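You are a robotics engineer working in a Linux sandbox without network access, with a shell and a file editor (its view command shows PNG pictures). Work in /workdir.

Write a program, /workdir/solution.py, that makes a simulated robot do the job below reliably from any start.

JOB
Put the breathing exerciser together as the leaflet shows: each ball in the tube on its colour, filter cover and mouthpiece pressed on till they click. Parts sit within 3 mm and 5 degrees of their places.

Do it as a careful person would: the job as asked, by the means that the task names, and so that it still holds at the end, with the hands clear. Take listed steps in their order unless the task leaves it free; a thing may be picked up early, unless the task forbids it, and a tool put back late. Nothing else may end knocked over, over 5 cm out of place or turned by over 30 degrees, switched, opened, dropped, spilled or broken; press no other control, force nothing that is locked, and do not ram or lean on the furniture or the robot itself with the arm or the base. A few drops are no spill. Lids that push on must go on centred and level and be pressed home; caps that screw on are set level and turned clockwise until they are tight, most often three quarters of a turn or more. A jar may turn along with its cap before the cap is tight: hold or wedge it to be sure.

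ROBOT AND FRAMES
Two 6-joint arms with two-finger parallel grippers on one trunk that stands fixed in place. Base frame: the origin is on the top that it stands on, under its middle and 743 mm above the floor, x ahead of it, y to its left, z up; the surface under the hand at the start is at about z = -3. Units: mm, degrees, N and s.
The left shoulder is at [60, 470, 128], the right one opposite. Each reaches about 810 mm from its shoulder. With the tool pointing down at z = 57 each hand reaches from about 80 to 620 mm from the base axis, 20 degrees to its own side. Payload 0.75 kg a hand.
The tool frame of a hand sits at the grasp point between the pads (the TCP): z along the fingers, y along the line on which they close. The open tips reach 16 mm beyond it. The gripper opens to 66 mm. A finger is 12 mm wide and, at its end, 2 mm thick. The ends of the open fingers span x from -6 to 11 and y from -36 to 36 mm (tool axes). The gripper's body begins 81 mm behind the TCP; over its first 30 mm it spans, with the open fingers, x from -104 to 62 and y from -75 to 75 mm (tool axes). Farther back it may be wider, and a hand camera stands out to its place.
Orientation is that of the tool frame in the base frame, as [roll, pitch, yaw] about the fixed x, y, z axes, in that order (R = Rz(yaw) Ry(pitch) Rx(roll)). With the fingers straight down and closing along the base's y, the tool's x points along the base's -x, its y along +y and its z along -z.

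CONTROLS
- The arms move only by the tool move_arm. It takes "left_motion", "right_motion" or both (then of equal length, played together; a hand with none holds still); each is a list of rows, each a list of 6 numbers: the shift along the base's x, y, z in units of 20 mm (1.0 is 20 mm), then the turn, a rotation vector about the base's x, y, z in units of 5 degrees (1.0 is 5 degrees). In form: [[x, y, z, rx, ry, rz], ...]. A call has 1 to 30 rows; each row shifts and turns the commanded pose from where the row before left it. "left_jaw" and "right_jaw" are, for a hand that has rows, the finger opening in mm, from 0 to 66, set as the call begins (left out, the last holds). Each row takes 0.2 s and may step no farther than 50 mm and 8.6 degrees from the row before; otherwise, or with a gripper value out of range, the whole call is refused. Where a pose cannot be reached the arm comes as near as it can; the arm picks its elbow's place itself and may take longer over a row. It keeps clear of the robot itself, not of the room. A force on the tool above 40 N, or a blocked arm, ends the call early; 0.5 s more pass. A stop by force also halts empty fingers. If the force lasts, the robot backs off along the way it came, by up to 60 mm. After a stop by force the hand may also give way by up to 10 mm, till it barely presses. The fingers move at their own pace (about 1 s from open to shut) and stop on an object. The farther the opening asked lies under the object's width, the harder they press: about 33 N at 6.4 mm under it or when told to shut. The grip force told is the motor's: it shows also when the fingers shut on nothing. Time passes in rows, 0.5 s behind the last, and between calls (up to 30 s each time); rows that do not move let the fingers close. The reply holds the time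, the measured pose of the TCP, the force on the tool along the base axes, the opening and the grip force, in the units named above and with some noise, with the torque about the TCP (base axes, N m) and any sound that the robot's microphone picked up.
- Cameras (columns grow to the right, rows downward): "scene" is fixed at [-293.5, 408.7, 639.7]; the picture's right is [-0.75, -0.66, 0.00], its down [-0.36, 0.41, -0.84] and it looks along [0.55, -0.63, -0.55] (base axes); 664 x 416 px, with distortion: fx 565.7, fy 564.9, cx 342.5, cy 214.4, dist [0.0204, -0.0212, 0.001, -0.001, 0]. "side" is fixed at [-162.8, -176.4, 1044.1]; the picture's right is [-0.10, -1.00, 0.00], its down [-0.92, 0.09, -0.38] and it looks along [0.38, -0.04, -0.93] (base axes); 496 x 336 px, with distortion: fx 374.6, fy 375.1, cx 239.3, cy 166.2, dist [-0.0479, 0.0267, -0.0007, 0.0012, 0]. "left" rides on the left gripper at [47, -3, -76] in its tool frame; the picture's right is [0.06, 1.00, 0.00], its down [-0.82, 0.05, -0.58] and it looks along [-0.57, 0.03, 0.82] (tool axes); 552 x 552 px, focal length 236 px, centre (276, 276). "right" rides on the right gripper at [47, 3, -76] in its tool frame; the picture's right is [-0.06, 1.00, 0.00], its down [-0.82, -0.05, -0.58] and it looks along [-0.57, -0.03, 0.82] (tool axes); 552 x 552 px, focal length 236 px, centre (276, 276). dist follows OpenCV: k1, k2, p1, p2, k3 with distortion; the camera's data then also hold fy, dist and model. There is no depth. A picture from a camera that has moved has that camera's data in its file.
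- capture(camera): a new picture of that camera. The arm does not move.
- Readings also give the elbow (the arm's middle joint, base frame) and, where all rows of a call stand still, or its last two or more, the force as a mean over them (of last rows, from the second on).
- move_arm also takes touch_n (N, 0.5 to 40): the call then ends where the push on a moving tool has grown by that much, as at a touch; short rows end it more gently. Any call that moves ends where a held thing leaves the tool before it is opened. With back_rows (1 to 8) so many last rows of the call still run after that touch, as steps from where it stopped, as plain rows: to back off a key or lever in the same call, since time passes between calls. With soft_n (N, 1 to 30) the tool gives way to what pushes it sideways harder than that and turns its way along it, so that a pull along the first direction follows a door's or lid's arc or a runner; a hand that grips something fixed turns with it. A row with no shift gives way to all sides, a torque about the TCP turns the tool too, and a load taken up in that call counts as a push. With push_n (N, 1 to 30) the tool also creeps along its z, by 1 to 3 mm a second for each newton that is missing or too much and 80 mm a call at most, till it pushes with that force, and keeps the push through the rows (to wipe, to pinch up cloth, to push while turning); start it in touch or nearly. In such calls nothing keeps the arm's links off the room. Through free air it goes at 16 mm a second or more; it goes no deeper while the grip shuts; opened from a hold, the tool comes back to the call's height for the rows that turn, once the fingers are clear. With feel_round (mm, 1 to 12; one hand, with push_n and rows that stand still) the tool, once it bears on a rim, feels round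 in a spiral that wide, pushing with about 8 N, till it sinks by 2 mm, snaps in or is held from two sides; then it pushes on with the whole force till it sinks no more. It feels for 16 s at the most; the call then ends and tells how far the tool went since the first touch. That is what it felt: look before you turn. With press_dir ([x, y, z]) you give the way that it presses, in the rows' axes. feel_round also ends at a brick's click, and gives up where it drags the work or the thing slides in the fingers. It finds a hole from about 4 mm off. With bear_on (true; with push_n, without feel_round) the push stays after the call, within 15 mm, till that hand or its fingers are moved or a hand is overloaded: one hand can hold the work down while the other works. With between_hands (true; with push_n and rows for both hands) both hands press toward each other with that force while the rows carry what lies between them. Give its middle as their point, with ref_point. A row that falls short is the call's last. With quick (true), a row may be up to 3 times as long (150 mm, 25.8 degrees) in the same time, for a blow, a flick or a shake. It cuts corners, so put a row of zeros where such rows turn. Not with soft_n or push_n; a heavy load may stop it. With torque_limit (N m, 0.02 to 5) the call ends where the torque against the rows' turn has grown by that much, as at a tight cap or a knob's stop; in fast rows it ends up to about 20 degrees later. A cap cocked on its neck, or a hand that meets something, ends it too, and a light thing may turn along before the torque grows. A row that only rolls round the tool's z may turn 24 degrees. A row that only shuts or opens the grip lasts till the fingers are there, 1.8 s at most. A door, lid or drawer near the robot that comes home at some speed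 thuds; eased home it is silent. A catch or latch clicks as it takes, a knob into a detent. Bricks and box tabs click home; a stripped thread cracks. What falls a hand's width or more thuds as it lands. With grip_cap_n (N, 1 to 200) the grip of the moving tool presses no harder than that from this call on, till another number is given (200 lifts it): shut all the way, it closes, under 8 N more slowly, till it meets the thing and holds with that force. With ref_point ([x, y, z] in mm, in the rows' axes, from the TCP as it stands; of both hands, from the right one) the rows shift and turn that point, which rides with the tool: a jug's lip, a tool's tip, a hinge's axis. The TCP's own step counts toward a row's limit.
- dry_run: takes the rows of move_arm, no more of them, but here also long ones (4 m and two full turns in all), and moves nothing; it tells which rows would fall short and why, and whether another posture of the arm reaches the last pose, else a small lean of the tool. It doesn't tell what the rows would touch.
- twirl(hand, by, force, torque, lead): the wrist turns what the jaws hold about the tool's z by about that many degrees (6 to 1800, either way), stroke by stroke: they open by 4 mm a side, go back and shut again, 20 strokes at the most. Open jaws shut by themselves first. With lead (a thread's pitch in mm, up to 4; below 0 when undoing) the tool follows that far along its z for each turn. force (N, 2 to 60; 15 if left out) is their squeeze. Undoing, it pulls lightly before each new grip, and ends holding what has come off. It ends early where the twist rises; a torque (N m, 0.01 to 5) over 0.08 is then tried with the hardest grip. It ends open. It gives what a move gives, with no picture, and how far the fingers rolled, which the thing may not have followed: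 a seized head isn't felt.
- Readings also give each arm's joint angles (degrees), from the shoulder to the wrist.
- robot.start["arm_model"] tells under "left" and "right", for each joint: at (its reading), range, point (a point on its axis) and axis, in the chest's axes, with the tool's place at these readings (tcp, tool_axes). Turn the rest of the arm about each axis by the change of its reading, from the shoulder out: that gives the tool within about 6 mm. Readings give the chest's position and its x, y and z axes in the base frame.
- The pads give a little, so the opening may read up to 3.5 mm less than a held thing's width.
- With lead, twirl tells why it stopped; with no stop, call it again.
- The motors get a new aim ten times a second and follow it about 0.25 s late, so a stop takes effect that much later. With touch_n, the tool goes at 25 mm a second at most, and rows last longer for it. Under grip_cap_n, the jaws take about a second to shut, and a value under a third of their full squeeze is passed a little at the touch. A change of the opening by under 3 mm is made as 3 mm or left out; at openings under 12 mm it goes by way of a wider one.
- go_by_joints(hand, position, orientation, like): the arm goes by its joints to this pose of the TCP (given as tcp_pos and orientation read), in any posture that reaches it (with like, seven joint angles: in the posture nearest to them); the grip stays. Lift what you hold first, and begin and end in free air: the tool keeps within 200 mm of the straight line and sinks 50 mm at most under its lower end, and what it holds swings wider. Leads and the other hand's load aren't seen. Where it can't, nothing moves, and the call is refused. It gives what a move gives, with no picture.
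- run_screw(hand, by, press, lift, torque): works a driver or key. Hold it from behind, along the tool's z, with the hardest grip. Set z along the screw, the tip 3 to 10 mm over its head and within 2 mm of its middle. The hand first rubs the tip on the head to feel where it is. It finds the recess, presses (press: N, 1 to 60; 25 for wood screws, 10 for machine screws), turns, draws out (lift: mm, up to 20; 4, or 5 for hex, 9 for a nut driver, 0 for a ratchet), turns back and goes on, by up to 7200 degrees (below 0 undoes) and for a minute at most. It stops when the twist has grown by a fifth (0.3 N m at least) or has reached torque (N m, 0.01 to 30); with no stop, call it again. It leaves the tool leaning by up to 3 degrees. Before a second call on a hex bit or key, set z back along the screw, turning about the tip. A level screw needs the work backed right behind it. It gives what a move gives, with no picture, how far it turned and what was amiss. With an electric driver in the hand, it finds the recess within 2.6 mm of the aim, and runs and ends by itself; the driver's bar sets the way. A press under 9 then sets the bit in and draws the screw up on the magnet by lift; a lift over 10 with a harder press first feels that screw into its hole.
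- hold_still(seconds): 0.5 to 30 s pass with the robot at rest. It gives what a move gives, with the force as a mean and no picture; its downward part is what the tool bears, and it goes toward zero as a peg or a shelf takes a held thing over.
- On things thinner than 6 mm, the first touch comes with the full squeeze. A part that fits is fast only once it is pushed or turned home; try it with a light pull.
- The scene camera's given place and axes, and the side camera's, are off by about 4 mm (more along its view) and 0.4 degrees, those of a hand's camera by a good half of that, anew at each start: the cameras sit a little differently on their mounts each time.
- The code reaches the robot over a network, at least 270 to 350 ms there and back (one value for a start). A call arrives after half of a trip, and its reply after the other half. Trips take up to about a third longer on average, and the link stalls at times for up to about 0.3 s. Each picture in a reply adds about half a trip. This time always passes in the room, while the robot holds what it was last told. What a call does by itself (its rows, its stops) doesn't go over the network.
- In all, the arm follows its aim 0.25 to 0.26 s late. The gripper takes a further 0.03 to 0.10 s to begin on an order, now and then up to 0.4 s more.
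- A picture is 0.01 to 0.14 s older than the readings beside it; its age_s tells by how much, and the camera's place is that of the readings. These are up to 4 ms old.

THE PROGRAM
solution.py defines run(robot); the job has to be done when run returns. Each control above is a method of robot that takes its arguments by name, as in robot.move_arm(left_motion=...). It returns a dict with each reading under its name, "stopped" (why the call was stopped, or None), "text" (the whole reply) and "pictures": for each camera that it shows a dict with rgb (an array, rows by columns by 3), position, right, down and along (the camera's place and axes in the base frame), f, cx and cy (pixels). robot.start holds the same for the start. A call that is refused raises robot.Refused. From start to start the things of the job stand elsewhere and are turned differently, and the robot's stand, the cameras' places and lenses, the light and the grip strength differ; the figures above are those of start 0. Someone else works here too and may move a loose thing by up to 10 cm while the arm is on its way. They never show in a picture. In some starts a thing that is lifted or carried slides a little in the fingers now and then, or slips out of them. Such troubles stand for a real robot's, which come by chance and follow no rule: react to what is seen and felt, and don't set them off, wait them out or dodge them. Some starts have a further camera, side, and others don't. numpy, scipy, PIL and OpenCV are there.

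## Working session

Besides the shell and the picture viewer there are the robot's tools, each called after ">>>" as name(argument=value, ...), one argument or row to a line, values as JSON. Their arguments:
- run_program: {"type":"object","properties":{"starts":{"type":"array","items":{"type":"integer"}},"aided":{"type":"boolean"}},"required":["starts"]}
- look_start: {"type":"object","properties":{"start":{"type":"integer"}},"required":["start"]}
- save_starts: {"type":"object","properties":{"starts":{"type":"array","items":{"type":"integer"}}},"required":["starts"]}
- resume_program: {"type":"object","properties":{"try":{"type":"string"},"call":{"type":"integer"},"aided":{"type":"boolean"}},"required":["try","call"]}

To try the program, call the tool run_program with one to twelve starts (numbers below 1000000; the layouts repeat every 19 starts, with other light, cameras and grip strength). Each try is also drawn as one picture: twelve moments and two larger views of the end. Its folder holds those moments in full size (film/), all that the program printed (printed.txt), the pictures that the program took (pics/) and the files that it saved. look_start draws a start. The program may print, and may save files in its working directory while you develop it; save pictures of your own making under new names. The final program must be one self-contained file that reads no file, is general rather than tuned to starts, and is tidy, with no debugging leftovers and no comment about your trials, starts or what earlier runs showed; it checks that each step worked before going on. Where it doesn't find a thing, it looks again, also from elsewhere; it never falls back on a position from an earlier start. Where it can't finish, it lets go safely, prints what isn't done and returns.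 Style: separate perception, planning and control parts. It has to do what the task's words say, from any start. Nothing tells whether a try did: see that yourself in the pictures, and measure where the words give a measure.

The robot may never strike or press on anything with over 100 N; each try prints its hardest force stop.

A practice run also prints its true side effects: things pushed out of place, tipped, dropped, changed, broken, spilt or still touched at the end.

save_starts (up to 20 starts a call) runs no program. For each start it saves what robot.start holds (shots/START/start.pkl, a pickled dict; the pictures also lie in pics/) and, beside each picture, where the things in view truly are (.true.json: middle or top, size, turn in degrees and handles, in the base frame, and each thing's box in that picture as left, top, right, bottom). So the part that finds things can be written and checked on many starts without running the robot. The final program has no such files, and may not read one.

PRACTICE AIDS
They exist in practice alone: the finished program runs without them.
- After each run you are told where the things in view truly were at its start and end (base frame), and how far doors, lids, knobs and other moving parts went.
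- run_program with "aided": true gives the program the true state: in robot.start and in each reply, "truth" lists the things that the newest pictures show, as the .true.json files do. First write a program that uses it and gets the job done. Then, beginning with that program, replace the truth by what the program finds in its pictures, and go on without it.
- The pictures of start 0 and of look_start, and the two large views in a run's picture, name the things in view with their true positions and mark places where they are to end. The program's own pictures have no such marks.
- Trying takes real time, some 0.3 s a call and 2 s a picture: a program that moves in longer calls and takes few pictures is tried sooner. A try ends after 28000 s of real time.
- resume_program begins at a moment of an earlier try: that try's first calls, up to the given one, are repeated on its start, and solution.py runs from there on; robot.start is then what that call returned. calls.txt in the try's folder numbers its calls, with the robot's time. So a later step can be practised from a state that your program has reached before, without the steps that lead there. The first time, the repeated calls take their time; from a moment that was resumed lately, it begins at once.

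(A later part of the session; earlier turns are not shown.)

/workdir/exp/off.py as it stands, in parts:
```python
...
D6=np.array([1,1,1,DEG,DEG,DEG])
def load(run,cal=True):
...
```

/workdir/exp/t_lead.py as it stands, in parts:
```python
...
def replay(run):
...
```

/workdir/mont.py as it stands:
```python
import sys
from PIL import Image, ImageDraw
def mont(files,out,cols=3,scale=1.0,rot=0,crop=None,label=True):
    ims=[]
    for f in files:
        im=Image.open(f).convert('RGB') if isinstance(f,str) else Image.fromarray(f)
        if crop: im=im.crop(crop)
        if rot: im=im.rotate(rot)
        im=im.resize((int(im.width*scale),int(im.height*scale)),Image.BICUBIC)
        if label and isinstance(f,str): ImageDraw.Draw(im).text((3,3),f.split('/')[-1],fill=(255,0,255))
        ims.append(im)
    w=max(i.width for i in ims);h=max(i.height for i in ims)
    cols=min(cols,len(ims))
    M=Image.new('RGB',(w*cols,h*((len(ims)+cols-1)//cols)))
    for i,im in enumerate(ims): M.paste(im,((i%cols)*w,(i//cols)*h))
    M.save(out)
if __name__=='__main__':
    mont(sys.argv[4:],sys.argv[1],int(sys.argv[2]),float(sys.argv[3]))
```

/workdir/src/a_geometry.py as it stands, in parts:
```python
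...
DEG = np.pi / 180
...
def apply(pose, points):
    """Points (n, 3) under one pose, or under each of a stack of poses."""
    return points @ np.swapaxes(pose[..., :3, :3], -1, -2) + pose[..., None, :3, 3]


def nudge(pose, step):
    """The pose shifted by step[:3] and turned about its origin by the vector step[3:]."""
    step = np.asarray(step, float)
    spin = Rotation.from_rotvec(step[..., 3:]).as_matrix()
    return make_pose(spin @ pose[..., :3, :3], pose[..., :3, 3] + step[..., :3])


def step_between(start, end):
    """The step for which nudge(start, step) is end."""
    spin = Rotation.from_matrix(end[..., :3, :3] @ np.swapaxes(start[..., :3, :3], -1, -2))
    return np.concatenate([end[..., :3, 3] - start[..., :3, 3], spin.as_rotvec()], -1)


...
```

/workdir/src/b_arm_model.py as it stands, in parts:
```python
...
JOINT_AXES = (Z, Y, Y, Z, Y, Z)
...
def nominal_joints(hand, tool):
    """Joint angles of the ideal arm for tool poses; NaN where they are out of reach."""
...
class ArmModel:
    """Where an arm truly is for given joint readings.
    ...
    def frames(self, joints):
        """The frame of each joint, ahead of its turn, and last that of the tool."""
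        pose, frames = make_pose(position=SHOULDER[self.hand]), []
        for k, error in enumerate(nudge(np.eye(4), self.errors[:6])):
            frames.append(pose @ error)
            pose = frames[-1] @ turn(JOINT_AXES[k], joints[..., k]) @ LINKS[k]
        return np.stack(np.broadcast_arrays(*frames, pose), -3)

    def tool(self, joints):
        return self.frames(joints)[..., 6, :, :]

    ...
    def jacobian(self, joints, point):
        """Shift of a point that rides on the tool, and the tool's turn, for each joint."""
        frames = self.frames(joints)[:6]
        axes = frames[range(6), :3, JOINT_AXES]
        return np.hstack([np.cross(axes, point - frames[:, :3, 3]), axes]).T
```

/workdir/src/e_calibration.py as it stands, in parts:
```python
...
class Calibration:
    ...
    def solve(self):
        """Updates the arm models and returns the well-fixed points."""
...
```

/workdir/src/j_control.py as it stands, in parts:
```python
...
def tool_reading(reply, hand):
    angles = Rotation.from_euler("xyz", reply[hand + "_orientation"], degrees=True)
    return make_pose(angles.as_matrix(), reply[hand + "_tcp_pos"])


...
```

```bash
cd /workdir && cat src/k_job.py exp/dev.py exp/off.py exp/v.py exp/t_lead.py
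```

```text
# ======================================================================================
# The job
# ======================================================================================

# Where the right hand looks round from, and mirrored the left: x, y, z, then in degrees the
# tool's yaw, its lean and the heading of that lean. A hand waits at the first while idle.
SURVEY = [(260, -470, 300, 0, 0, 0), (250, -400, 170, 100, 20, -20), (330, -540, 300, 70, 20, -90),
          (480, -470, 300, 130, 20, 10), (480, -330, 300, -40, 20, 90), (440, -170, 300, 20, 25, 30),
          (320, -280, 400, 60, 35, 50), (330, -150, 300, 120, 30, -10), (220, -170, 300, -10, 20, 130),
          (240, -60, 170, 20, 15, 100), (220, -230, 180, 70, 0, 0)]


def survey_poses(hand):
    side = 1 if hand == "right" else -1
    x, y, z, yaw, lean, heading = (np.array(SURVEY) * [1, side, 1, side * DEG, DEG, side * DEG]).T
    return (shift(x, y, z) @ turn(Z, heading) @ turn(Y, -lean) @ turn(Z, yaw - heading)
            @ turn(Y, np.pi))


class Job:
    def __init__(self, robot):
        self.arms = {hand: Arm(robot, hand) for hand in HANDS}
        self.models = {hand: arm.model for hand, arm in self.arms.items()}
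        self.world = World()

    # ---- Looking

    def survey(self):
        """Looks over the table with both hands, calibrates them and finds everything."""
        tours = {hand: self.models[hand].joints(survey_poses(hand)) for hand in HANDS}
        for hand, arm in self.arms.items():
            drawn_in = np.r_[arm.joints[0], tours[hand][0, 1:]]
            arm.follow(np.vstack([joint_line(arm.joints, drawn_in),
                                  joint_line(drawn_in, tours[hand][0])]))
        views = []
        for hand in HANDS[::-1]:
            arm = self.arms[hand]
            for joints in np.roll(tours[hand], -1, 0):
                arm.follow(joint_line(arm.joints, joints))
                views.append(arm.look())
            locate_mount(views[-len(SURVEY):])
        self.understand(views)

    def understand(self, views):
        self.world.find_fixtures(views, Calibration(views, self.models).solve())
        self.world.find_missing(views, slack=5)
        move = self.world.level()
        for model in self.models.values():
            model.move_by(move)
        for view in views:
            view.locate()
        self.world.refresh(views)

    def look_round(self, place):
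        """Looks at a place from several sides and brings the world up to date there."""
        arm = self.take_turn("left" if place[Y] > 0 else "right")
        views = []
        for tool in lookouts(arm.model, place, self.world.things()):
            self.travel(arm, tool)
            views.append(arm.look())
        self.world.refresh(views)

    def look_everywhere(self):
        views = []
        for hand in HANDS:
            arm = self.take_turn(hand)
            for tool in survey_poses(hand):
                self.travel(arm, tool)
                views.append(arm.look())
        self.world.refresh(views)

    def locate(self, thing, views, reach):
        if not self.world.track(thing, views, reach):
            raise Setback(f"the {thing.shape.name} isn't where it was")

    def measure_grip(self, arm, view):
        tool, shape = arm.tool, arm.held.shape
        pads = tool @ shift(PAD_X, 0, TIP_Z - HOLDS[shape].lead)
        seen, support = fit(Thing(shape, tool @ arm.held.pose), [view], [2, 0.3, 2, 1, 3, 1], 4,
                            frame=pads)
        if support > 0.4:
            arm.held = Thing(shape, inverse(tool) @ seen.pose)

    # ---- Moving

    def travel(self, arm, tool):
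        goal = arm.model.joints(tool)
        plan = joint_margin(goal) > -9 * DEG and plan_path(
            arm.model, arm.joints, goal, hand_spheres(arm.gap, arm.held), self.world.things())
        if not plan:
            raise Setback("there is no free way")
        path, rooms = plan
        arm.follow(path, np.clip(1.1 * ndimage.minimum_filter1d(rooms, 7), 12, 40))

    def park(self, arm):
        waiting = survey_poses(arm.hand)[0]
        if norm(arm.tool[:3, 3] - waiting[:3, 3]) > 60:
            self.travel(arm, waiting)

    def take_turn(self, hand):
        """The arm of that hand, once the other one is out of its way."""
        self.park(self.arms[HANDS[1 - HANDS.index(hand)]])
        return self.arms[hand]

    # ---- Handling parts

    def pick(self, arm, transfer):
        part, hold = transfer.part, HOLDS[transfer.part.shape]
        self.travel(arm, transfer.pick @ shift(z=-STAND_OFF))
        arm.set_gap(hold.opening)
        views = [arm.look()]
        self.locate(part, views, 10)
        arm.go_straight(aligned(transfer.pick, transfer.held, part) @ shift(z=-32))
        views.append(arm.look())
        self.locate(part, views[1:], 4)
        grasp = aligned(transfer.pick, transfer.held, part)
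        arm.home_in(grasp, (PAD_X, 0, TIP_Z), grasp[:3, Z], 1.0)
        arm.set_gap(hold.width - 9)
        self.world.loose.remove(part)
        arm.held = transfer.held
        if not -4.5 < arm.gap - hold.width < 3:
            raise Setback(f"the fingers missed the {part.shape.name}")
        arm.go_straight(shift(z=LIFT) @ arm.tool, pace=8)
        self.measure_grip(arm, arm.look())

    def let_go(self, arm):
        arm.set_gap(HOLDS[arm.held.shape].opening)
        arm.held = None
        arm.go_straight(arm.tool @ shift(z=-STAND_OFF), pace=10)

    def lower(self, arm, target):
        """Lowers the held part until it bears on something. Returns how far it is from home."""
        def height():
            return Thing(arm.held.shape, arm.tool @ arm.held.pose).middle[Z] - target.middle[Z]

        aim = height()
        while height() - aim < 1.8 and aim > -4:
            step = np.clip(0.4 * aim, 1.5, 3)
            arm.sink(step)
            aim -= step
        return height()

    def set_down(self, arm, transfer):
        goal = aligned(transfer.place, arm.held, transfer.target)
        self.travel(arm, shift(z=LIFT) @ goal)
        self.measure_grip(arm, arm.look())
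        goal = aligned(goal, arm.held, transfer.target)
        arm.home_in(shift(z=2) @ goal, arm.held.pose[:3, 3], -UP, 2.0)
        self.lower(arm, transfer.target)
        self.world.loose.append(transfer.target)
        self.let_go(arm)

    def install(self, arm, transfer, seat):
        def above(height):
            return shift(z=height + seat.depth + seat.drop) @ aligned(
                transfer.place, arm.held, self.world.in_seat(seat))

        self.travel(arm, base_lookout(arm, above(HOVER), self.world))
        view = arm.look()
        self.measure_grip(arm, view)
        self.world.in_hand = [Thing(seat.shape, arm.tool @ arm.held.pose)]
        self.locate(self.world.base, [view], 6)
        self.world.in_hand = []
        arm.go_straight(above(HOVER - 6), pace=12)
        view = arm.look()
        self.measure_grip(arm, view)
        arm.home_in(above(1), arm.held.pose[:3, 3], -UP, 1.2 if seat.drop else 0.6)
        if not seat.drop:
            arm.clicked = False
            short = self.lower(arm, self.world.in_seat(seat))
            print(seat.name, "short", short)
            if seat.clicks:
                for _ in range(7):
                    if not arm.clicked:
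                        arm.press(arm.held.pose[:3, 3], 4)
            arm.send([arm.joints + arm.bias])
        self.world.seated.append(seat)
        self.let_go(arm)
        arm.look()

    def advance(self, seats):
        """Makes the easiest move toward filling one of the seats."""
        choices = [(part, seat) for seat in seats for part in self.world.of_shape(seat.shape)]
        if not choices or not self.world.of_shape(BASE):
            self.look_everywhere()
            return
        direct, indirect = {}, []
        for part, seat in choices:
            target = Thing(seat.shape, shift(z=seat.drop) @ self.world.in_seat(seat).pose)
            direct[seat, part] = plan_transfer(self.models, part, [target], seat.depth + HOVER,
                                               self.world.things(but=part))[0]
        best = cheapest(direct.values())
        if not best or best.cost > 7:
            for part, seat in choices[:len(self.world.of_shape(choices[0][1].shape))]:
                target = Thing(seat.shape, shift(z=seat.drop) @ self.world.in_seat(seat).pose)
                indirect.append(plan_stopover(self.models, part, target, seat.depth + HOVER,
                                              self.world.things(but=part)))
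        transfer = cheapest([best] + indirect)
        if not transfer:
            raise Setback("there is no way to grip the " + seats[0].shape.name)
        arm = self.take_turn(transfer.hand)
        self.pick(arm, transfer)
        if transfer is best:
            self.install(arm, transfer, next(key[0] for key in direct if direct[key] is best))
        else:
            self.set_down(arm, transfer)

    def assemble(self):
        self.survey()
        for step in STEPS:
            for _ in range(5 * len(step)):
                seats = [seat for seat in step if seat not in self.world.seated]
                if not seats:
                    break
                try:
                    self.advance(seats)
                except Setback as setback:
                    print("setback", setback)
                    if any(arm.held for arm in self.arms.values()):
                        return
                    arm = max(self.arms.values(), key=lambda arm: -arm.tool[Z, 3])
                    self.look_round(apply(arm.tool, np.array([(0, 0, 70.0)]))[0])


def run(robot):
    Job(robot).assemble()


# ---------------- dev only
import pickle as _pk, time as _time, traceback as _tb
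np.set_printoptions(suppress=True,linewidth=220,precision=1)
_L=None;_R=None
def _log(*a): print(f'[{len(_R.log)-1:3d} {_R.t:5.0f}]',*a,file=_L,flush=True)
class Rec:
    def __init__(s,robot): s.robot=robot;s.start=robot.start;s.Refused=robot.Refused;s.log=[('start',{},robot.start)];s.t=0;s.notes=[]
    def __getattr__(s,n):
        def f(**k):
            r=getattr(s.robot,n)(**k);s.t=r.get('t',s.t)
            q=dict(r);q['pictures']={c:{**p,'rgb':cv2.imencode('.png',p['rgb'])[1]} for c,p in r.get('pictures',{}).items()};s.log.append((n,k,q))
            if n!='capture':
                x=[l for l in r['text'].splitlines() if not l.startswith(('left_','right_','chest','t:'))]
                if r.get('stopped') or any(w in r['text'].lower() for w in('sound','heard','click','thud','micro')): _log('  TEXT',x)
            return r
        return f
def _wrap(owner,name,post):
    f=getattr(owner,name) if owner else globals()[name]
    def g(*a,**k):
        t=_time.process_time();n=len(_R.log)
        r=f(*a,**k);post(r,_time.process_time()-t,len(_R.log)-n,*a,**k);return r
    setattr(owner,name,g) if owner else globals().__setitem__(name,g)
_D6=np.array([1,1,1,DEG,DEG,DEG])
def _tilt(T): return round(float(np.arccos(np.clip(-T[2,2],-1,1))/DEG))
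def _home(r,t,n,arm,goal,point,d,tol): _log('  home_in',n,step_between(goal@shift(*point),arm.tool@shift(*point))/_D6)
_wrap(Arm,'home_in',_home)
def _sink(r,t,n,arm,*a): _log('    sink/press',np.round(a[-1],1),(arm.tool@arm.held.pose)[:3,3] if arm.held else arm.tool[:3,3],'F',arm.force,'gap',arm.gap)
_wrap(Arm,'sink',_sink);_wrap(Arm,'press',_sink)
_wrap(Arm,'set_gap',lambda r,t,n,arm,g,**k:_log('  gap',g,arm.gap,arm.reply[arm.hand+'_grasp_force']))
_wrap(Job,'travel',lambda r,t,n,j,arm,T,*a:_log('  travel',arm.hand,T[:3,3],'err',step_between(T,arm.tool)/_D6,f'{t:.1f}s'))
_wrap(World,'refresh',lambda r,t,n,w,*a,**k:_log('refresh',f'{t:.1f}s',*[f'{x.shape.name}{x.middle}t{180-_tilt(x.pose)}' for x in w.loose]))
_fit0=fit
def fit(thing,views,spread,reach,others=(),frame=None):
    r=_fit0(thing,views,spread,reach,others,frame)
    if len(views)<=2:
        _log('  fit',thing.shape.name,'held' if frame is not None else '',r[0].middle,'d',r[0].middle-thing.middle,step_between(thing.pose,r[0].pose)[3:]/DEG,f'{r[1]:.2f}')
        _R.notes.append(dict(shape=thing.shape.name,p0=thing.pose.copy(),p1=r[0].pose.copy(),views=[v.index for v in views],spread=spread,reach=reach,others=[(o.shape.name,o.pose.copy()) for o in others],frame=frame,sup=r[1]))
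    return r
def _look(r,t,n,arm): r.index=len(_R.log)-1
_wrap(Arm,'look',_look)
_pick0=Job.pick
def _pick(j,arm,tr):
    _log('PICK',tr.part.shape.name,tr.hand,f'cost {tr.cost:.1f}',tr.part.middle,'->',tr.target.middle,'tilt',_tilt(tr.pick),_tilt(tr.place),'held',tr.held.pose[:3,3]);return _pick0(j,arm,tr)
Job.pick=_pick
def _sb(s,*a): Exception.__init__(s,*a);_log('SETBACK',*a)
Setback.__init__=_sb
_init0=Job.__init__
def _init(j,robot): _R.job=j;_init0(j,robot)
Job.__init__=_init
_run0=run
def run(robot):
    global _L,_R
    _L=open('dev.txt','w');_R=Rec(robot)
    try: _run0(_R)
    except Exception: print(_tb.format_exc()[-700:]);_log(_tb.format_exc())
    finally:
        _pk.dump(_R.log,open('log.pkl','wb'));_pk.dump(({h:m.errors for h,m in _R.job.models.items()},_R.notes),open('cal2.pkl','wb'));_log('END cpu',_time.process_time())
import os; os.environ.setdefault('OMP_NUM_THREADS','1')
import pickle,sys,time,glob
sys.path.insert(0,'/workdir')
from mont import mont
for _f in sorted(glob.glob('/workdir/src/*.py')): exec(compile(open(_f).read(),_f,'exec'))
np.set_printoptions(suppress=True,linewidth=200,precision=2)
D6=np.array([1,1,1,DEG,DEG,DEG])
def load(run,cal=True):
    L=pickle.load(open(f'/workdir/runs/{run}/log.pkl','rb'));s=L[0][2]
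    models={h:ArmModel(h,inverse(tool_reading(s,h))@picture_pose(s['pictures'][h])) for h in HANDS}
    f=f'/workdir/runs/{run}/cal2.pkl';pts=None
    if cal and os.path.exists(f):
        E,pts=pickle.load(open(f,'rb'))
        for h in HANDS: models[h].errors=E[h]
    views=[];last=s;tr={}
    for i,(n,k,r) in enumerate(L):
        if len(views)<=22:
            for t in r.get('truth') or []: tr[t['name'],tuple(np.round(np.array(t['centre'])/(1 if 'tube' in t['name'] else 1e4)))]=t
        if n=='capture' and k['camera'] in HANDS:
            h=k['camera'];P=r['pictures'][h]
            if P['rgb'].ndim<3: P['rgb']=cv2.imdecode(P['rgb'],1)
            v=View(r['pictures'][h],models[h],last[h+'_finger_gap']);v.index=i;v.truth=r.get('truth');views.append(v)
        elif n!='capture': last=r
    return views,models,list(tr.values()),pts
def loadold(run,calrun=None):
    L=pickle.load(open(f'/workdir/runs/{run}/log.pkl','rb'));models={}
    for h,(M,e) in pickle.load(open(f'/workdir/runs/{calrun or run}/cal.pkl','rb')).items(): models[h]=ArmModel(h,M);models[h].errors=e
    views=[View(e['pic'],models[e['cam']],e['r'][e['cam']+'_finger_gap']) for e in L if e['kind']=='pic' and e['cam'] in HANDS]
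    return views,models,L[0]['r']['truth']
PAL=np.array([(60,0,0),(200,170,120),(0,230,230),(255,255,255),(0,0,0),(0,60,255),(170,0,220),(255,0,0),(255,240,0),(0,170,0),(150,70,30)],np.uint8)
def shape_of(n): return {'exerciser base':BASE,'clear tube':TUBE,'top bridge':BRIDGE,'filter':FILTER,'filter cover':COVER,'mouthpiece':MOUTHPIECE,**{c+' ball':BALLS[c] for c in BALLS},'drying board':globals().get('BOARD')}.get(n)
def true_thing(t):
    sh=shape_of(t['name'])
    if sh is None: return None
    tilt=0 if 'ball' in t['name'] else t['tilt']
    return Thing(sh,shift(*t['centre'])@turn(Z,t['yaw']*DEG)@turn(Y,tilt*DEG)@shift(z=-sh.height/2))
def overlay(thing,view,others=(),size=480,pad=1.25,g=0.8,at=None,r=None):
    p,_,lab=visible_edges(thing,view,others)
    if len(p)<3: return np.zeros((size,size,3),np.uint8)
    px=view.project(p);c=(px.max(0)+px.min(0))/2 if at is None else view.project(at[None])[0];r=r or max(np.ptp(px,axis=0).max()/2*pad,12);k=size/2/r
    im=cv2.warpAffine((255*(view.rgb/255.)**g).astype(np.uint8),np.array([[k,0,size/2-k*c[0]],[0,k,size/2-k*c[1]]]),(size,size),flags=cv2.INTER_CUBIC)
    ok=sample(view.clear,px[None])[0]
    for q,l,o in zip((px-c)*k+size/2,lab,ok):
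        if abs(q).max()<1e4: cv2.circle(im,tuple((q*8).astype(int)),8,((255,0,255) if l else (0,255,0)) if o else (255,0,0),-1,cv2.LINE_AA,3)
    return im
# show fits: v.py run call_indices...
exec(open('/workdir/exp/off.py').read())
SHAPES={x.name:x for x in [*INVENTORY,MAST,PEDESTAL,STAND,PLANT,LEAFLET]}
if __name__=='__main__':
  ims=[]
  for arg in sys.argv[1:]:
    if '_' in arg: views,models,tr,notes=load(arg);V={v.index:v for v in views};continue
    i=int(arg.rstrip('fz'))
    if not arg.endswith('z'): ims.append(cv2.resize(V[i].rgb,(480,480)))
    if not arg.endswith('f'):
      for n in notes:
        if i in n['views']: ims.append(overlay(Thing(SHAPES[n['shape']],n['p1']),V[i],[Thing(SHAPES[a],b) for a,b in n['others']]))
    cv2.putText(ims[-1],arg,(5,20),0,.7,(255,0,255),2)
  mont(ims,'/workdir/tmp/a.png',4,0.85)
exec(open('/workdir/exp/off.py').read())
np.set_printoptions(precision=2,linewidth=250)
def replay(run):
    L=pickle.load(open(f'/workdir/runs/{run}/log.pkl','rb'));s=L[0][2];out=[]
    for h in HANDS:
        q=nominal_joints(h,tool_reading(s,h));C=ArmModel(h).tool(q+DEG*np.array([0,-.55,-.1,0,0,0]));t=0
        for i,(n,k,r) in enumerate(L):
            if h+'_motion' in k:
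                cs=[nominal_joints(h,C)]
                for row in k[h+'_motion']: C=nudge(C,np.array(row)*Arm.ROW_UNITS);cs.append(nominal_joints(h,C))
                q2=nominal_joints(h,tool_reading(r,h));out.append((i,h,np.array(cs),q,q2,r));q=q2
    return sorted(out,key=lambda o:o[0])
if __name__=='__main__':
  for i,h,cs,q,q2,r in replay(sys.argv[1]):
    if int(sys.argv[2])<=i<=int(sys.argv[3]): print(i,h[0],len(cs)-1,'last',((cs[-1]-cs[-2])/DEG)[[0,1,2,3,4]],'moved',((q2-q)/DEG)[:5],'lead',(cs[-1]-q2)/DEG,'q',(q2/DEG).round()[[1,2,4]])
```

View /workdir/start0/pics/000_scene.png

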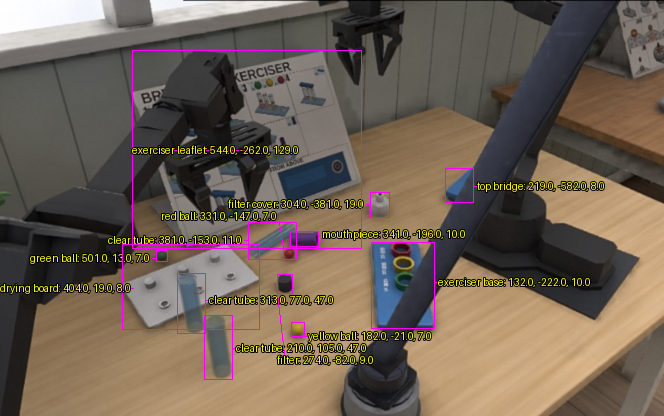

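```bash
cd /workdir && ls runs runs/008_start1 && cat runs/008_start1/dev.txt | cut -c1-200 | head -120
```

```text
runs:
002_start0
003_start1
003_start10
003_start11
003_start13
003_start2
003_start8
004_start1
005_start18
006_start18
007_start0
007_start1
007_start10
007_start11
007_start2
007_start3
007_start4
007_start5
007_start6
007_start7
007_start8
007_start9
008_start1
008_start4

runs/008_start1:
cal2.pkl
calls.txt
dev.txt
film
film.png
log.pkl
pics
printed.txt
solution.py
[ 46    89]   fit filter  [653.8 721.4  10.2] d [-9.2  4.4 -1.8] [-0.1  0.  -0.2] 0.36
[ 46    89]   fit filter  [668.9 724.8   8. ] d [ 5.9  7.8 -3.8] [ 0.   0.1 -3.2] 0.43
[ 46    89] refresh 2.1s base[250.6 -61.2  13.2]t0 drying board[460.3 298.2  11.3]t0 bridge[461.5 -86.6  10.5]t0 mouthpiece[ 317.5 -357.8   13.6]t94 red ball[225.4 155.9   9.8]t0 yellow ball[365.8  74
[ 46    89] PICK tube left cost 0.3 [221.  261.6  49.9] -> [181.7 -30.7  60.4] tilt 10 10 held [18.5  0.  91.7]
[ 47   119]   travel left [213.6 264.1 152.5] err [-0.6 -0.5 -2.4  0.3  0.1  0. ] 0.0s
[ 48   120]   gap 43 42.8 0.1
[ 49   120]   fit tube  [222.1 260.6  49. ] d [ 1.  -1.  -0.9] [ 0.1 -0.2  1.9] 0.84
[ 51   122]   fit tube  [222.  260.6  49. ] d [-0.  -0.1 -0. ] [ 0.  -0.1 -1.8] 0.79
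[ 55   127]   home_in 4 [ 0.4  0.5 -0.5  0.1  0.2  0.1]
[ 56   129]   gap 19 26.6 27.7
[ 58   130]   fit tube held [221.5 259.3  77.2] d [ 1.6 -0.6  1.5] [-0.7 -0.4  0. ] 0.85
[ 59   134]   travel left [181.8 -31.6 138.4] err [-1.2  0.5 -9.5  1.   0.3  0.3] 0.0s
[ 60   134]   fit tube held [180.4 -29.1  87.4] d [0.3 0.3 0.2] [ 0.2 -0.3  0.1] 0.80
[ 60   134]   fit base  [250.5 -62.7  12.5] d [-0.  -1.5 -0.7] [-0.4 -0.3  0.1] 0.66
[ 62   136]   fit tube held [181.1 -33.2  86.2] d [-0.   0.1  0.1] [0. 0. 0.] 0.80
[ 78   153]   home_in 16 [ 0.8  2.4  0.9  0.5 -0.2  0. ]
[ 79   154]     sink/press 3.0 [183.2 -31.8  24.2] F [ 0.6 -2.7  2.4] gap 26.6
[ 80   155]     sink/press 3.0 [181.9 -32.8  22.4] F [-0.1 -0.8  1.7] gap 26.6
[ 81   156]     sink/press 3.0 [182.1 -32.6  18.7] F [ 0.4 -1.9  1.4] gap 26.6
[ 82   157]     sink/press 3.0 [182.1 -33.   15.8] F [ 0.2 -0.8  2.5] gap 26.6
[ 83   158]     sink/press 2.3 [182.1 -32.9  12.4] F [-0.7 -1.1  2. ] gap 26.6
[ 84   159]     sink/press 1.5 [181.8 -33.2  11.5] F [ 0.4 -1.2  4. ] gap 26.6
[ 85   160]     sink/press 1.5 [181.8 -33.7  11.5] F [-1.3 -0.7  4.3] gap 26.6
[ 87   162]   gap 43 43.6 0.0
[ 89   165] PICK tube left cost 0.5 [296.9 283.3  49.8] -> [267.2 -59.1  59.5] tilt 10 11 held [18.5  0.  91.7]
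[ 90   171]   travel left [290.8 289.6 152.4] err [ 0.   0.5  6.7 -1.  -1.   0.1] 0.0s
[ 91   172]   gap 43 43.6 0.0
[ 92   172]   fit tube  [297.5 283.   49.1] d [ 0.6 -0.4 -0.7] [0.  0.  3.1] 0.85
[ 94   174]   fit tube  [298.  282.8  48.8] d [ 0.5 -0.1 -0.3] [-0.   0.1 -1.5] 0.81
[ 97   178]   home_in 3 [-0.3 -0.2  1.4 -0.2  0.1  0. ]
[ 98   180]   gap 19 26.3 27.6
[100   182]   fit tube held [298.6 282.4  77.8] d [ 0.6 -0.3 -1.3] [ 0.  -0.2  0.1] 0.84
[101   186]   travel left [267.7 -60.3 140.3] err [-1.   0.3 -8.7  1.  -0.2  0.6] 0.0s
[102   186]   fit tube held [266.1 -57.5  87.4] d [-0.1  0.5  0.3] [ 0.2 -0.1 -0. ] 0.87
[102   186]   fit base  [249.8 -61.5  12.7] d [-0.7  1.2  0.2] [ 0.2 -0.1 -0. ] 0.78
[104   187]   fit tube held [266.3 -58.7  84.5] d [-0.   0.1  0.1] [-0.   0.  -0.1] 0.85
[108   192]   home_in 4 [-0.   0.6  0.2  0.3  0.1 -0.1]
[109   193]     sink/press 3.0 [266.4 -58.   23.2] F [  3.7 -12.6   2.2] gap 26.3
[110   194]     sink/press 3.0 [266.7 -58.4  19.4] F [  4.6 -11.1  -0.3] gap 26.3
[111   195]     sink/press 3.0 [266.4 -58.6  14.5] F [  3.  -10.    1.1] gap 26.3
[112   196]     sink/press 3.0 [266.5 -58.7  11.5] F [  3.4 -10.1   4.9] gap 26.3
[113   197]     sink/press 2.1 [266.9 -59.6  11.5] F [ 1.9 -0.6  4.6] gap 26.3
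[114   198]     sink/press 1.5 [266.8 -59.7  11.5] F [ 2.6 -5.7  7.4] gap 26.3
[115   199]     sink/press 1.5 [267.5 -61.2  11.5] F [ 1.2 -5.7  9. ] gap 26.3
[116   200]     sink/press 1.5 [267.7 -61.5  11.5] F [ 2.  -4.7 11.4] gap 26.3
[118   202]   gap 43 43.2 0.1
[120   205] PICK tube left cost 0.6 [244.4 368.6  49.8] -> [223.5 -44.5  59.5] tilt 10 10 held [18.5  0.  91.7]
[121   210]   travel left [237.3 372.3 152.4] err [ 0.5  0.8  9.3 -0.9 -1.6 -0.4] 0.0s
[122   211]   gap 43 43.2 0.1
[123   211]   fit tube  [245.2 368.5  49.2] d [ 0.8 -0.1 -0.6] [-0.  -0.1  8.6] 0.84
[125   213]   fit tube  [245.4 368.2  49. ] d [ 0.3 -0.3 -0.2] [-0.  -0.  -1.3] 0.80
[129   218]   home_in 4 [-0.  -0.1 -0.3  0.   0.1 -0.2]
[130   220]   gap 19 26.6 27.9
[132   222]   fit tube held [246.1 367.8  78.3] d [ 1.  -0.6  0.4] [-0.4 -0.3 -0. ] 0.89
[133   227]   travel left [224.5 -44.8 143.6] err [ -1.8   0.1 -13.2   0.9  -0.7   0.4] 0.1s
[134   227]   fit tube held [221.9 -43.7  87.6] d [-0.1  0.4  0.2] [ 0.3  0.  -0. ] 0.74
[134   227] SETBACK the base isn't where it was
[134   227] END cpu 33.119832401
```

```bash
cd /workdir && cat > exp/t_sag.py <<'E'
__name__='x'
exec(open('/workdir/exp/t_lead.py').read())
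runs=[f'007_start{k}' for k in range(12)]+['008_start1','008_start4']+sys.argv[1:]
D=[]
for ri,run in enumerate(runs):
    for i,h,cs,q,q2,r in replay(run):
        if r['stopped']: break
        # direction of last significant command motion
        D.append(dict(run=ri,h=h,i=i,q=q2,lead=(cs[-1]-q2)/DEG,last=(cs[-1]-cs[-2])/DEG,last2=(cs[-1]-cs[max(-3,-len(cs))])/DEG,moved=(q2-q)/DEG,n=len(cs)-1))
pickle.dump(D,open('/workdir/tmp/sag.pkl','wb'))
def lever(q,h):
    F=ArmModel(h).frames(q);ax=F[range(6),:3,JOINT_AXES];out=[]
    for first,c in ((2,F[2,:3,3]),(3,F[3,:3,3]),(6,apply(F[6],np.array([[0,0,-110.]]))[0])):
        v=np.cross(ax,c-F[:6,:3,3])[:,2];v[first:]=0;out.append(v)
    out.append(np.cross(ax,F[6,:3,0]*100)[:,2])
    return np.array(out).T
import matplotlib; matplotlib.use('Agg')
E
python -c "import matplotlib" ; python - <<'E'
import sys
src=open('/workdir/exp/t_sag.py').read().replace("import matplotlib; matplotlib.use('Agg')","")
open('/workdir/exp/t_sag.py','w').write(src+'''
im=np.full((900,1500,3),255,np.uint8)
for j in range(6):
    ox,oy=(j%3)*500,(j//3)*450
    cv2.rectangle(im,(ox,oy),(ox+499,oy+449),(0,0,0));
    for v in np.arange(-3,2.1,.5): cv2.line(im,(ox,int(oy+180-v*85)),(ox+499,int(oy+180-v*85)),(0,0,0) if v==0 else (200,200,200))
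    xs=np.array([lever(d['q'],d['h'])[j,2 if j<5 else 3] if j else d['q'][0] for d in D]);lo,hi=xs.min(),xs.max()
    cv2.putText(im,f'j{j} {lo:.0f}..{hi:.0f}',(ox+5,oy+20),0,.6,(0,0,0))
    for d,x in zip(D,xs):
        if abs(d['last'][j])>0.15 and d['moved'][j]*d['last'][j]>0.02:
            c=((255,0,0) if d['n']>3 else (255,150,0)) if d['last'][j]>0 else ((0,0,255) if d['n']>3 else (0,200,200))
            cv2.circle(im,(int(ox+10+(x-lo)/(hi-lo)*480),int(oy+180-np.clip(d['lead'][j],-3.1,2.1)*85)),2,c,-1)
cv2.imwrite('/workdir/tmp/a.png',im[...,::-1]);print(len(D))
''')
E
python exp/t_sag.py
```

```text
531Traceback (most recent call last):
  File "<string>", line 1, in <module>
    import matplotlib
ModuleNotFoundError: No module named 'matplotlib'
```

View /workdir/tmp/a.png

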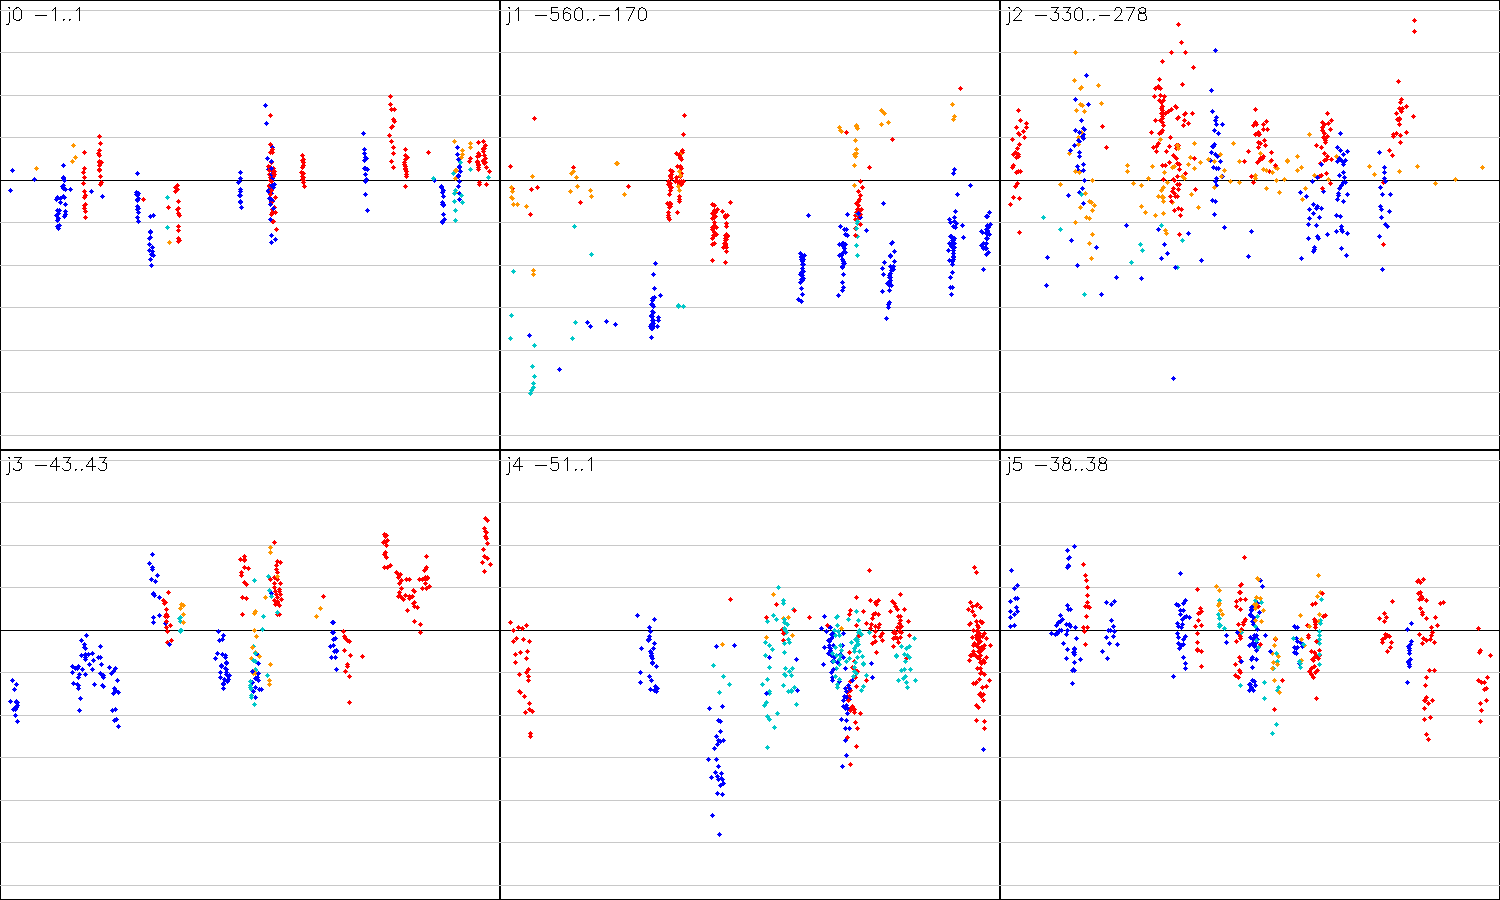

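```bash
cd /workdir && cat > exp/t_sag2.py <<'E'
__name__='x'
exec(open('/workdir/exp/t_lead.py').read())
D=pickle.load(open('/workdir/tmp/sag.pkl','rb'))
runs=[f'007_start{k}' for k in range(12)]+['008_start1','008_start4']
def lever(q,h):
    F=ArmModel(h).frames(q);ax=F[range(6),:3,JOINT_AXES];out=[]
    for first,c in ((2,F[2,:3,3]),(3,F[3,:3,3]),(6,apply(F[6],np.array([[0,0,-110.]]))[0])):
        v=np.cross(ax,c-F[:6,:3,3])[:,2];v[first:]=0;out.append(v)
    out.append(np.cross(ax,F[6,:3,0]*100)[:,2])
    return np.array(out).T/100
keys=sorted({(d['run'],d['h']) for d in D});NP=7
A=[];b=[];J=[];K=[]
for d in D:
    m=ArmModel(d['h']);T=m.tool(d['q']);Ji=np.linalg.inv(m.jacobian(d['q'],T[:3,3]))
    M=np.c_[Ji[:,:3]/DEG,Ji[:,3:]@T[:3,:3]];lv=lever(d['q'],d['h']);k=keys.index((d['run'],d['h']))
    for j in range(6):
        if abs(d['last'][j])>0.15 and d['moved'][j]*np.sign(d['last'][j])>0.1:
            s=np.sign(d['last'][j]);row=np.zeros(6*NP+6*len(keys))
            row[j*NP:(j+1)*NP]=[1,lv[j,0],lv[j,2],lv[j,3],s,s*abs(lv[j,2]),s*min(abs(d['last'][j]),3)];row[6*NP+6*k:6*NP+6*k+6]=-M[j]
            A.append(row);b.append(d['lead'][j]);J.append(j);K.append(d['n'])
A=np.array(A);b=np.array(b);J=np.array(J);K=np.array(K);w=np.ones(len(b))
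reg=np.r_[np.tile([100,1,.01,.1,.01,3,.01],6),np.full(6*len(keys),1e-3)]
for _ in range(10):
    x=np.linalg.solve((A.T*w)@A+np.diag(reg),(A.T*w)@b);r=b-A@x;w=1/(1+(r/.2)**2)
print('const elbowlever handlever xlever  fric fric*load fric*speed');print(x[:6*NP].reshape(6,NP))
for j in range(6): print(j,np.sqrt((r[J==j]**2).mean()).round(2),np.median(abs(r[J==j])).round(2),np.median(abs(r[(J==j)&(K<3)])).round(2))
for k,(ri,h) in enumerate(keys):
    s=pickle.load(open(f'/workdir/runs/{runs[ri]}/log.pkl','rb'))[0][2];T=tool_reading(s,h);q=nominal_joints(h,T);C=ArmModel(h).tool(q+DEG*np.array([0,-.55,-.1,0,0,0]));o=x[6*NP+6*k:][:6]
    C=nudge(C,np.r_[o[:3],C[:3,:3]@o[3:]*DEG]);print(ri,h[0],(nominal_joints(h,C)-q)/DEG,step_between(T,C)/D6,Rotation.from_matrix(C[:3,:3]).as_euler('xyz',degrees=True))
E
python exp/t_sag2.py
```

```text
const elbowlever handlever xlever  fric fric*load fric*speed
[[-0.01  0.    0.    0.    0.14  0.    0.02]
 [-0.    0.1   0.18 -0.05  0.01  0.15  0.03]
 [ 0.    0.    0.16  0.    0.17  0.07  0.06]
 [ 0.    0.    0.44 -0.04  0.09 -0.07  0.12]
 [-0.    0.    0.29  0.01  0.13 -0.06  0.06]
 [-0.    0.   -0.   -0.09  0.11  0.    0.05]]
0 0.18 0.09 0.08
1 0.17 0.1 0.1
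2 0.25 0.13 0.13
3 0.14 0.09 0.11
4 0.2 0.11 0.15
5 0.2 0.12 0.13
0 l [-0.03 -0.88 -0.48  0.03  0.02  0.08] [-0.29  0.2  10.28 -1.19 -0.62 -0.1 ] [-179.82    0.13  179.59]
0 r [-0.07 -0.56 -0.37  0.02 -0.03 -0.  ] [-0.62 -0.55  4.67  0.38 -0.87 -0.06] [-179.98    0.37  179.94]
1 l [ 0.04 -0.69 -0.68  0.05  0.11  0.15] [ 0.23  0.53  9.25 -1.   -0.78 -0.1 ] [-179.81    0.09  179.59]
1 r [ 0.12 -0.57 -0.46 -0.03  0.07  0.12] [-1.28 -0.5   5.78  0.71 -0.66 -0.01] [ 179.99    0.06 -179.81]
2 l [-0.01 -0.84 -0.37  0.06 -0.02 -0.05] [ 0.08  0.11  8.87 -0.96 -0.77  0.05] [-179.85    0.28  179.74]
2 r [ 0.03 -0.83 -0.23 -0.03 -0.03  0.09] [-0.23 -0.11  7.11  0.7  -0.83 -0.06] [ 179.81    0.04 -179.76]
3 l [ 0.02 -0.69 -0.94 -0.08  0.27 -0.02] [-0.37  0.34 10.88 -1.18 -0.69  0.  ] [-179.63    0.19  179.7 ]
3 r [ 0.11 -0.55 -0.47 -0.07 -0.05  0.16] [ 0.26  0.67  5.91  0.45 -0.98 -0.05] [-179.95    0.18 -179.95]
4 l [-0.07 -0.7  -0.56  0.12  0.08 -0.13] [ 0.35 -0.43  8.19 -0.71 -0.95  0.06] [-179.89    0.36  179.76]
4 r [ 0.05 -0.74 -0.5  -0.05  0.04  0.01] [-0.29  0.    8.3   0.92 -0.77  0.03] [ 179.89   -0.03 -179.66]
5 l [-0.06 -0.62 -0.2   0.08 -0.17 -0.21] [ 0.09 -0.2   4.78 -0.49 -0.87  0.15] [-179.91    0.27  179.95]
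5 r [ 0.04 -0.93 -0.33  0.02 -0.03  0.11] [-0.86 -0.53  9.46  1.05 -0.74 -0.07] [ 179.75    0.15 -179.86]
6 l [ 0.11 -0.69 -0.4  -0.08  0.08  0.19] [ 0.45  0.36  7.45 -0.85 -0.55 -0.08] [-179.95    0.06  179.62]
6 r [-0.05 -0.92 -0.16  0.05 -0.11 -0.04] [-0.39 -0.87  8.03  0.98 -0.69 -0.  ] [ 179.72    0.2  -179.8 ]
7 l [-0.06 -0.72 -0.64  0.11  0.15 -0.05] [-0.62  0.59  8.99 -0.9  -0.81  0.02] [-179.91    0.32  179.82]
7 r [ 0.02 -0.66 -0.44 -0.06 -0.02 -0.03] [ 0.48  0.35  7.12  0.71 -0.87  0.05] [ 179.8     0.27 -179.65]
8 l [-0.06 -0.7  -0.5   0.07 -0.02  0.07] [ 0.32 -0.6   8.03 -0.79 -0.93 -0.12] [-179.81    0.24  179.58]
8 r [ 0.05 -0.63 -0.56 -0.01  0.14  0.08] [-0.01  0.66  7.43  0.91 -0.54 -0.02] [ 179.8    -0.06 -179.62]
9 l [ 0.04 -0.63 -0.46 -0.09 -0.09  0.15] [ 0.63 -0.57  7.22 -0.87 -0.8  -0.11] [-179.83    0.21  179.59]
9 r [-0.05 -0.82 -0.29  0.07 -0.06  0.06] [-0.48 -1.17  7.61  1.05 -0.52 -0.1 ] [ 179.65    0.03 -179.79]
10 l [-0.17 -0.86 -0.2   0.14 -0.23 -0.17] [-0.47 -0.75  7.7  -0.94 -0.9   0.  ] [-179.77    0.31  179.7 ]
10 r [ 0.05 -0.79 -0.2   0.07 -0.03  0.01] [-1.08 -0.38  6.24  0.82 -0.61  0.05] [ 179.88    0.21 -179.75]
11 l [-0.04 -0.66 -0.8   0.09  0.25  0.  ] [ 0.36 -0.51  9.63 -0.92 -0.78 -0.03] [-179.98    0.19  179.66]
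11 r [-0.01 -0.48 -0.58 -0.07  0.13  0.1 ] [-0.27 -0.7   5.73  0.66 -0.66 -0.12] [ 179.84    0.16 -179.82]
12 l [-0.09 -0.97 -0.18  0.07 -0.19 -0.08] [-0.98  0.39  9.06 -1.05 -0.84  0.01] [-179.76    0.15  179.7 ]
12 r [ 0.02 -0.54 -0.36  0.05 -0.12 -0.02] [-0.63 -0.34  5.08  0.8  -0.63  0.05] [ 179.9     0.04 -179.74]
13 l [-0.13 -0.79 -0.36  0.12  0.05 -0.18] [-0.48 -0.28  7.81 -0.66 -0.89  0.06] [-179.95    0.29  179.76]
13 r [ 0.03 -0.83 -0.33  0.01 -0.11  0.08] [-0.37 -0.06  8.1   1.01 -0.77 -0.05] [ 179.8    -0.02 -179.74]
```

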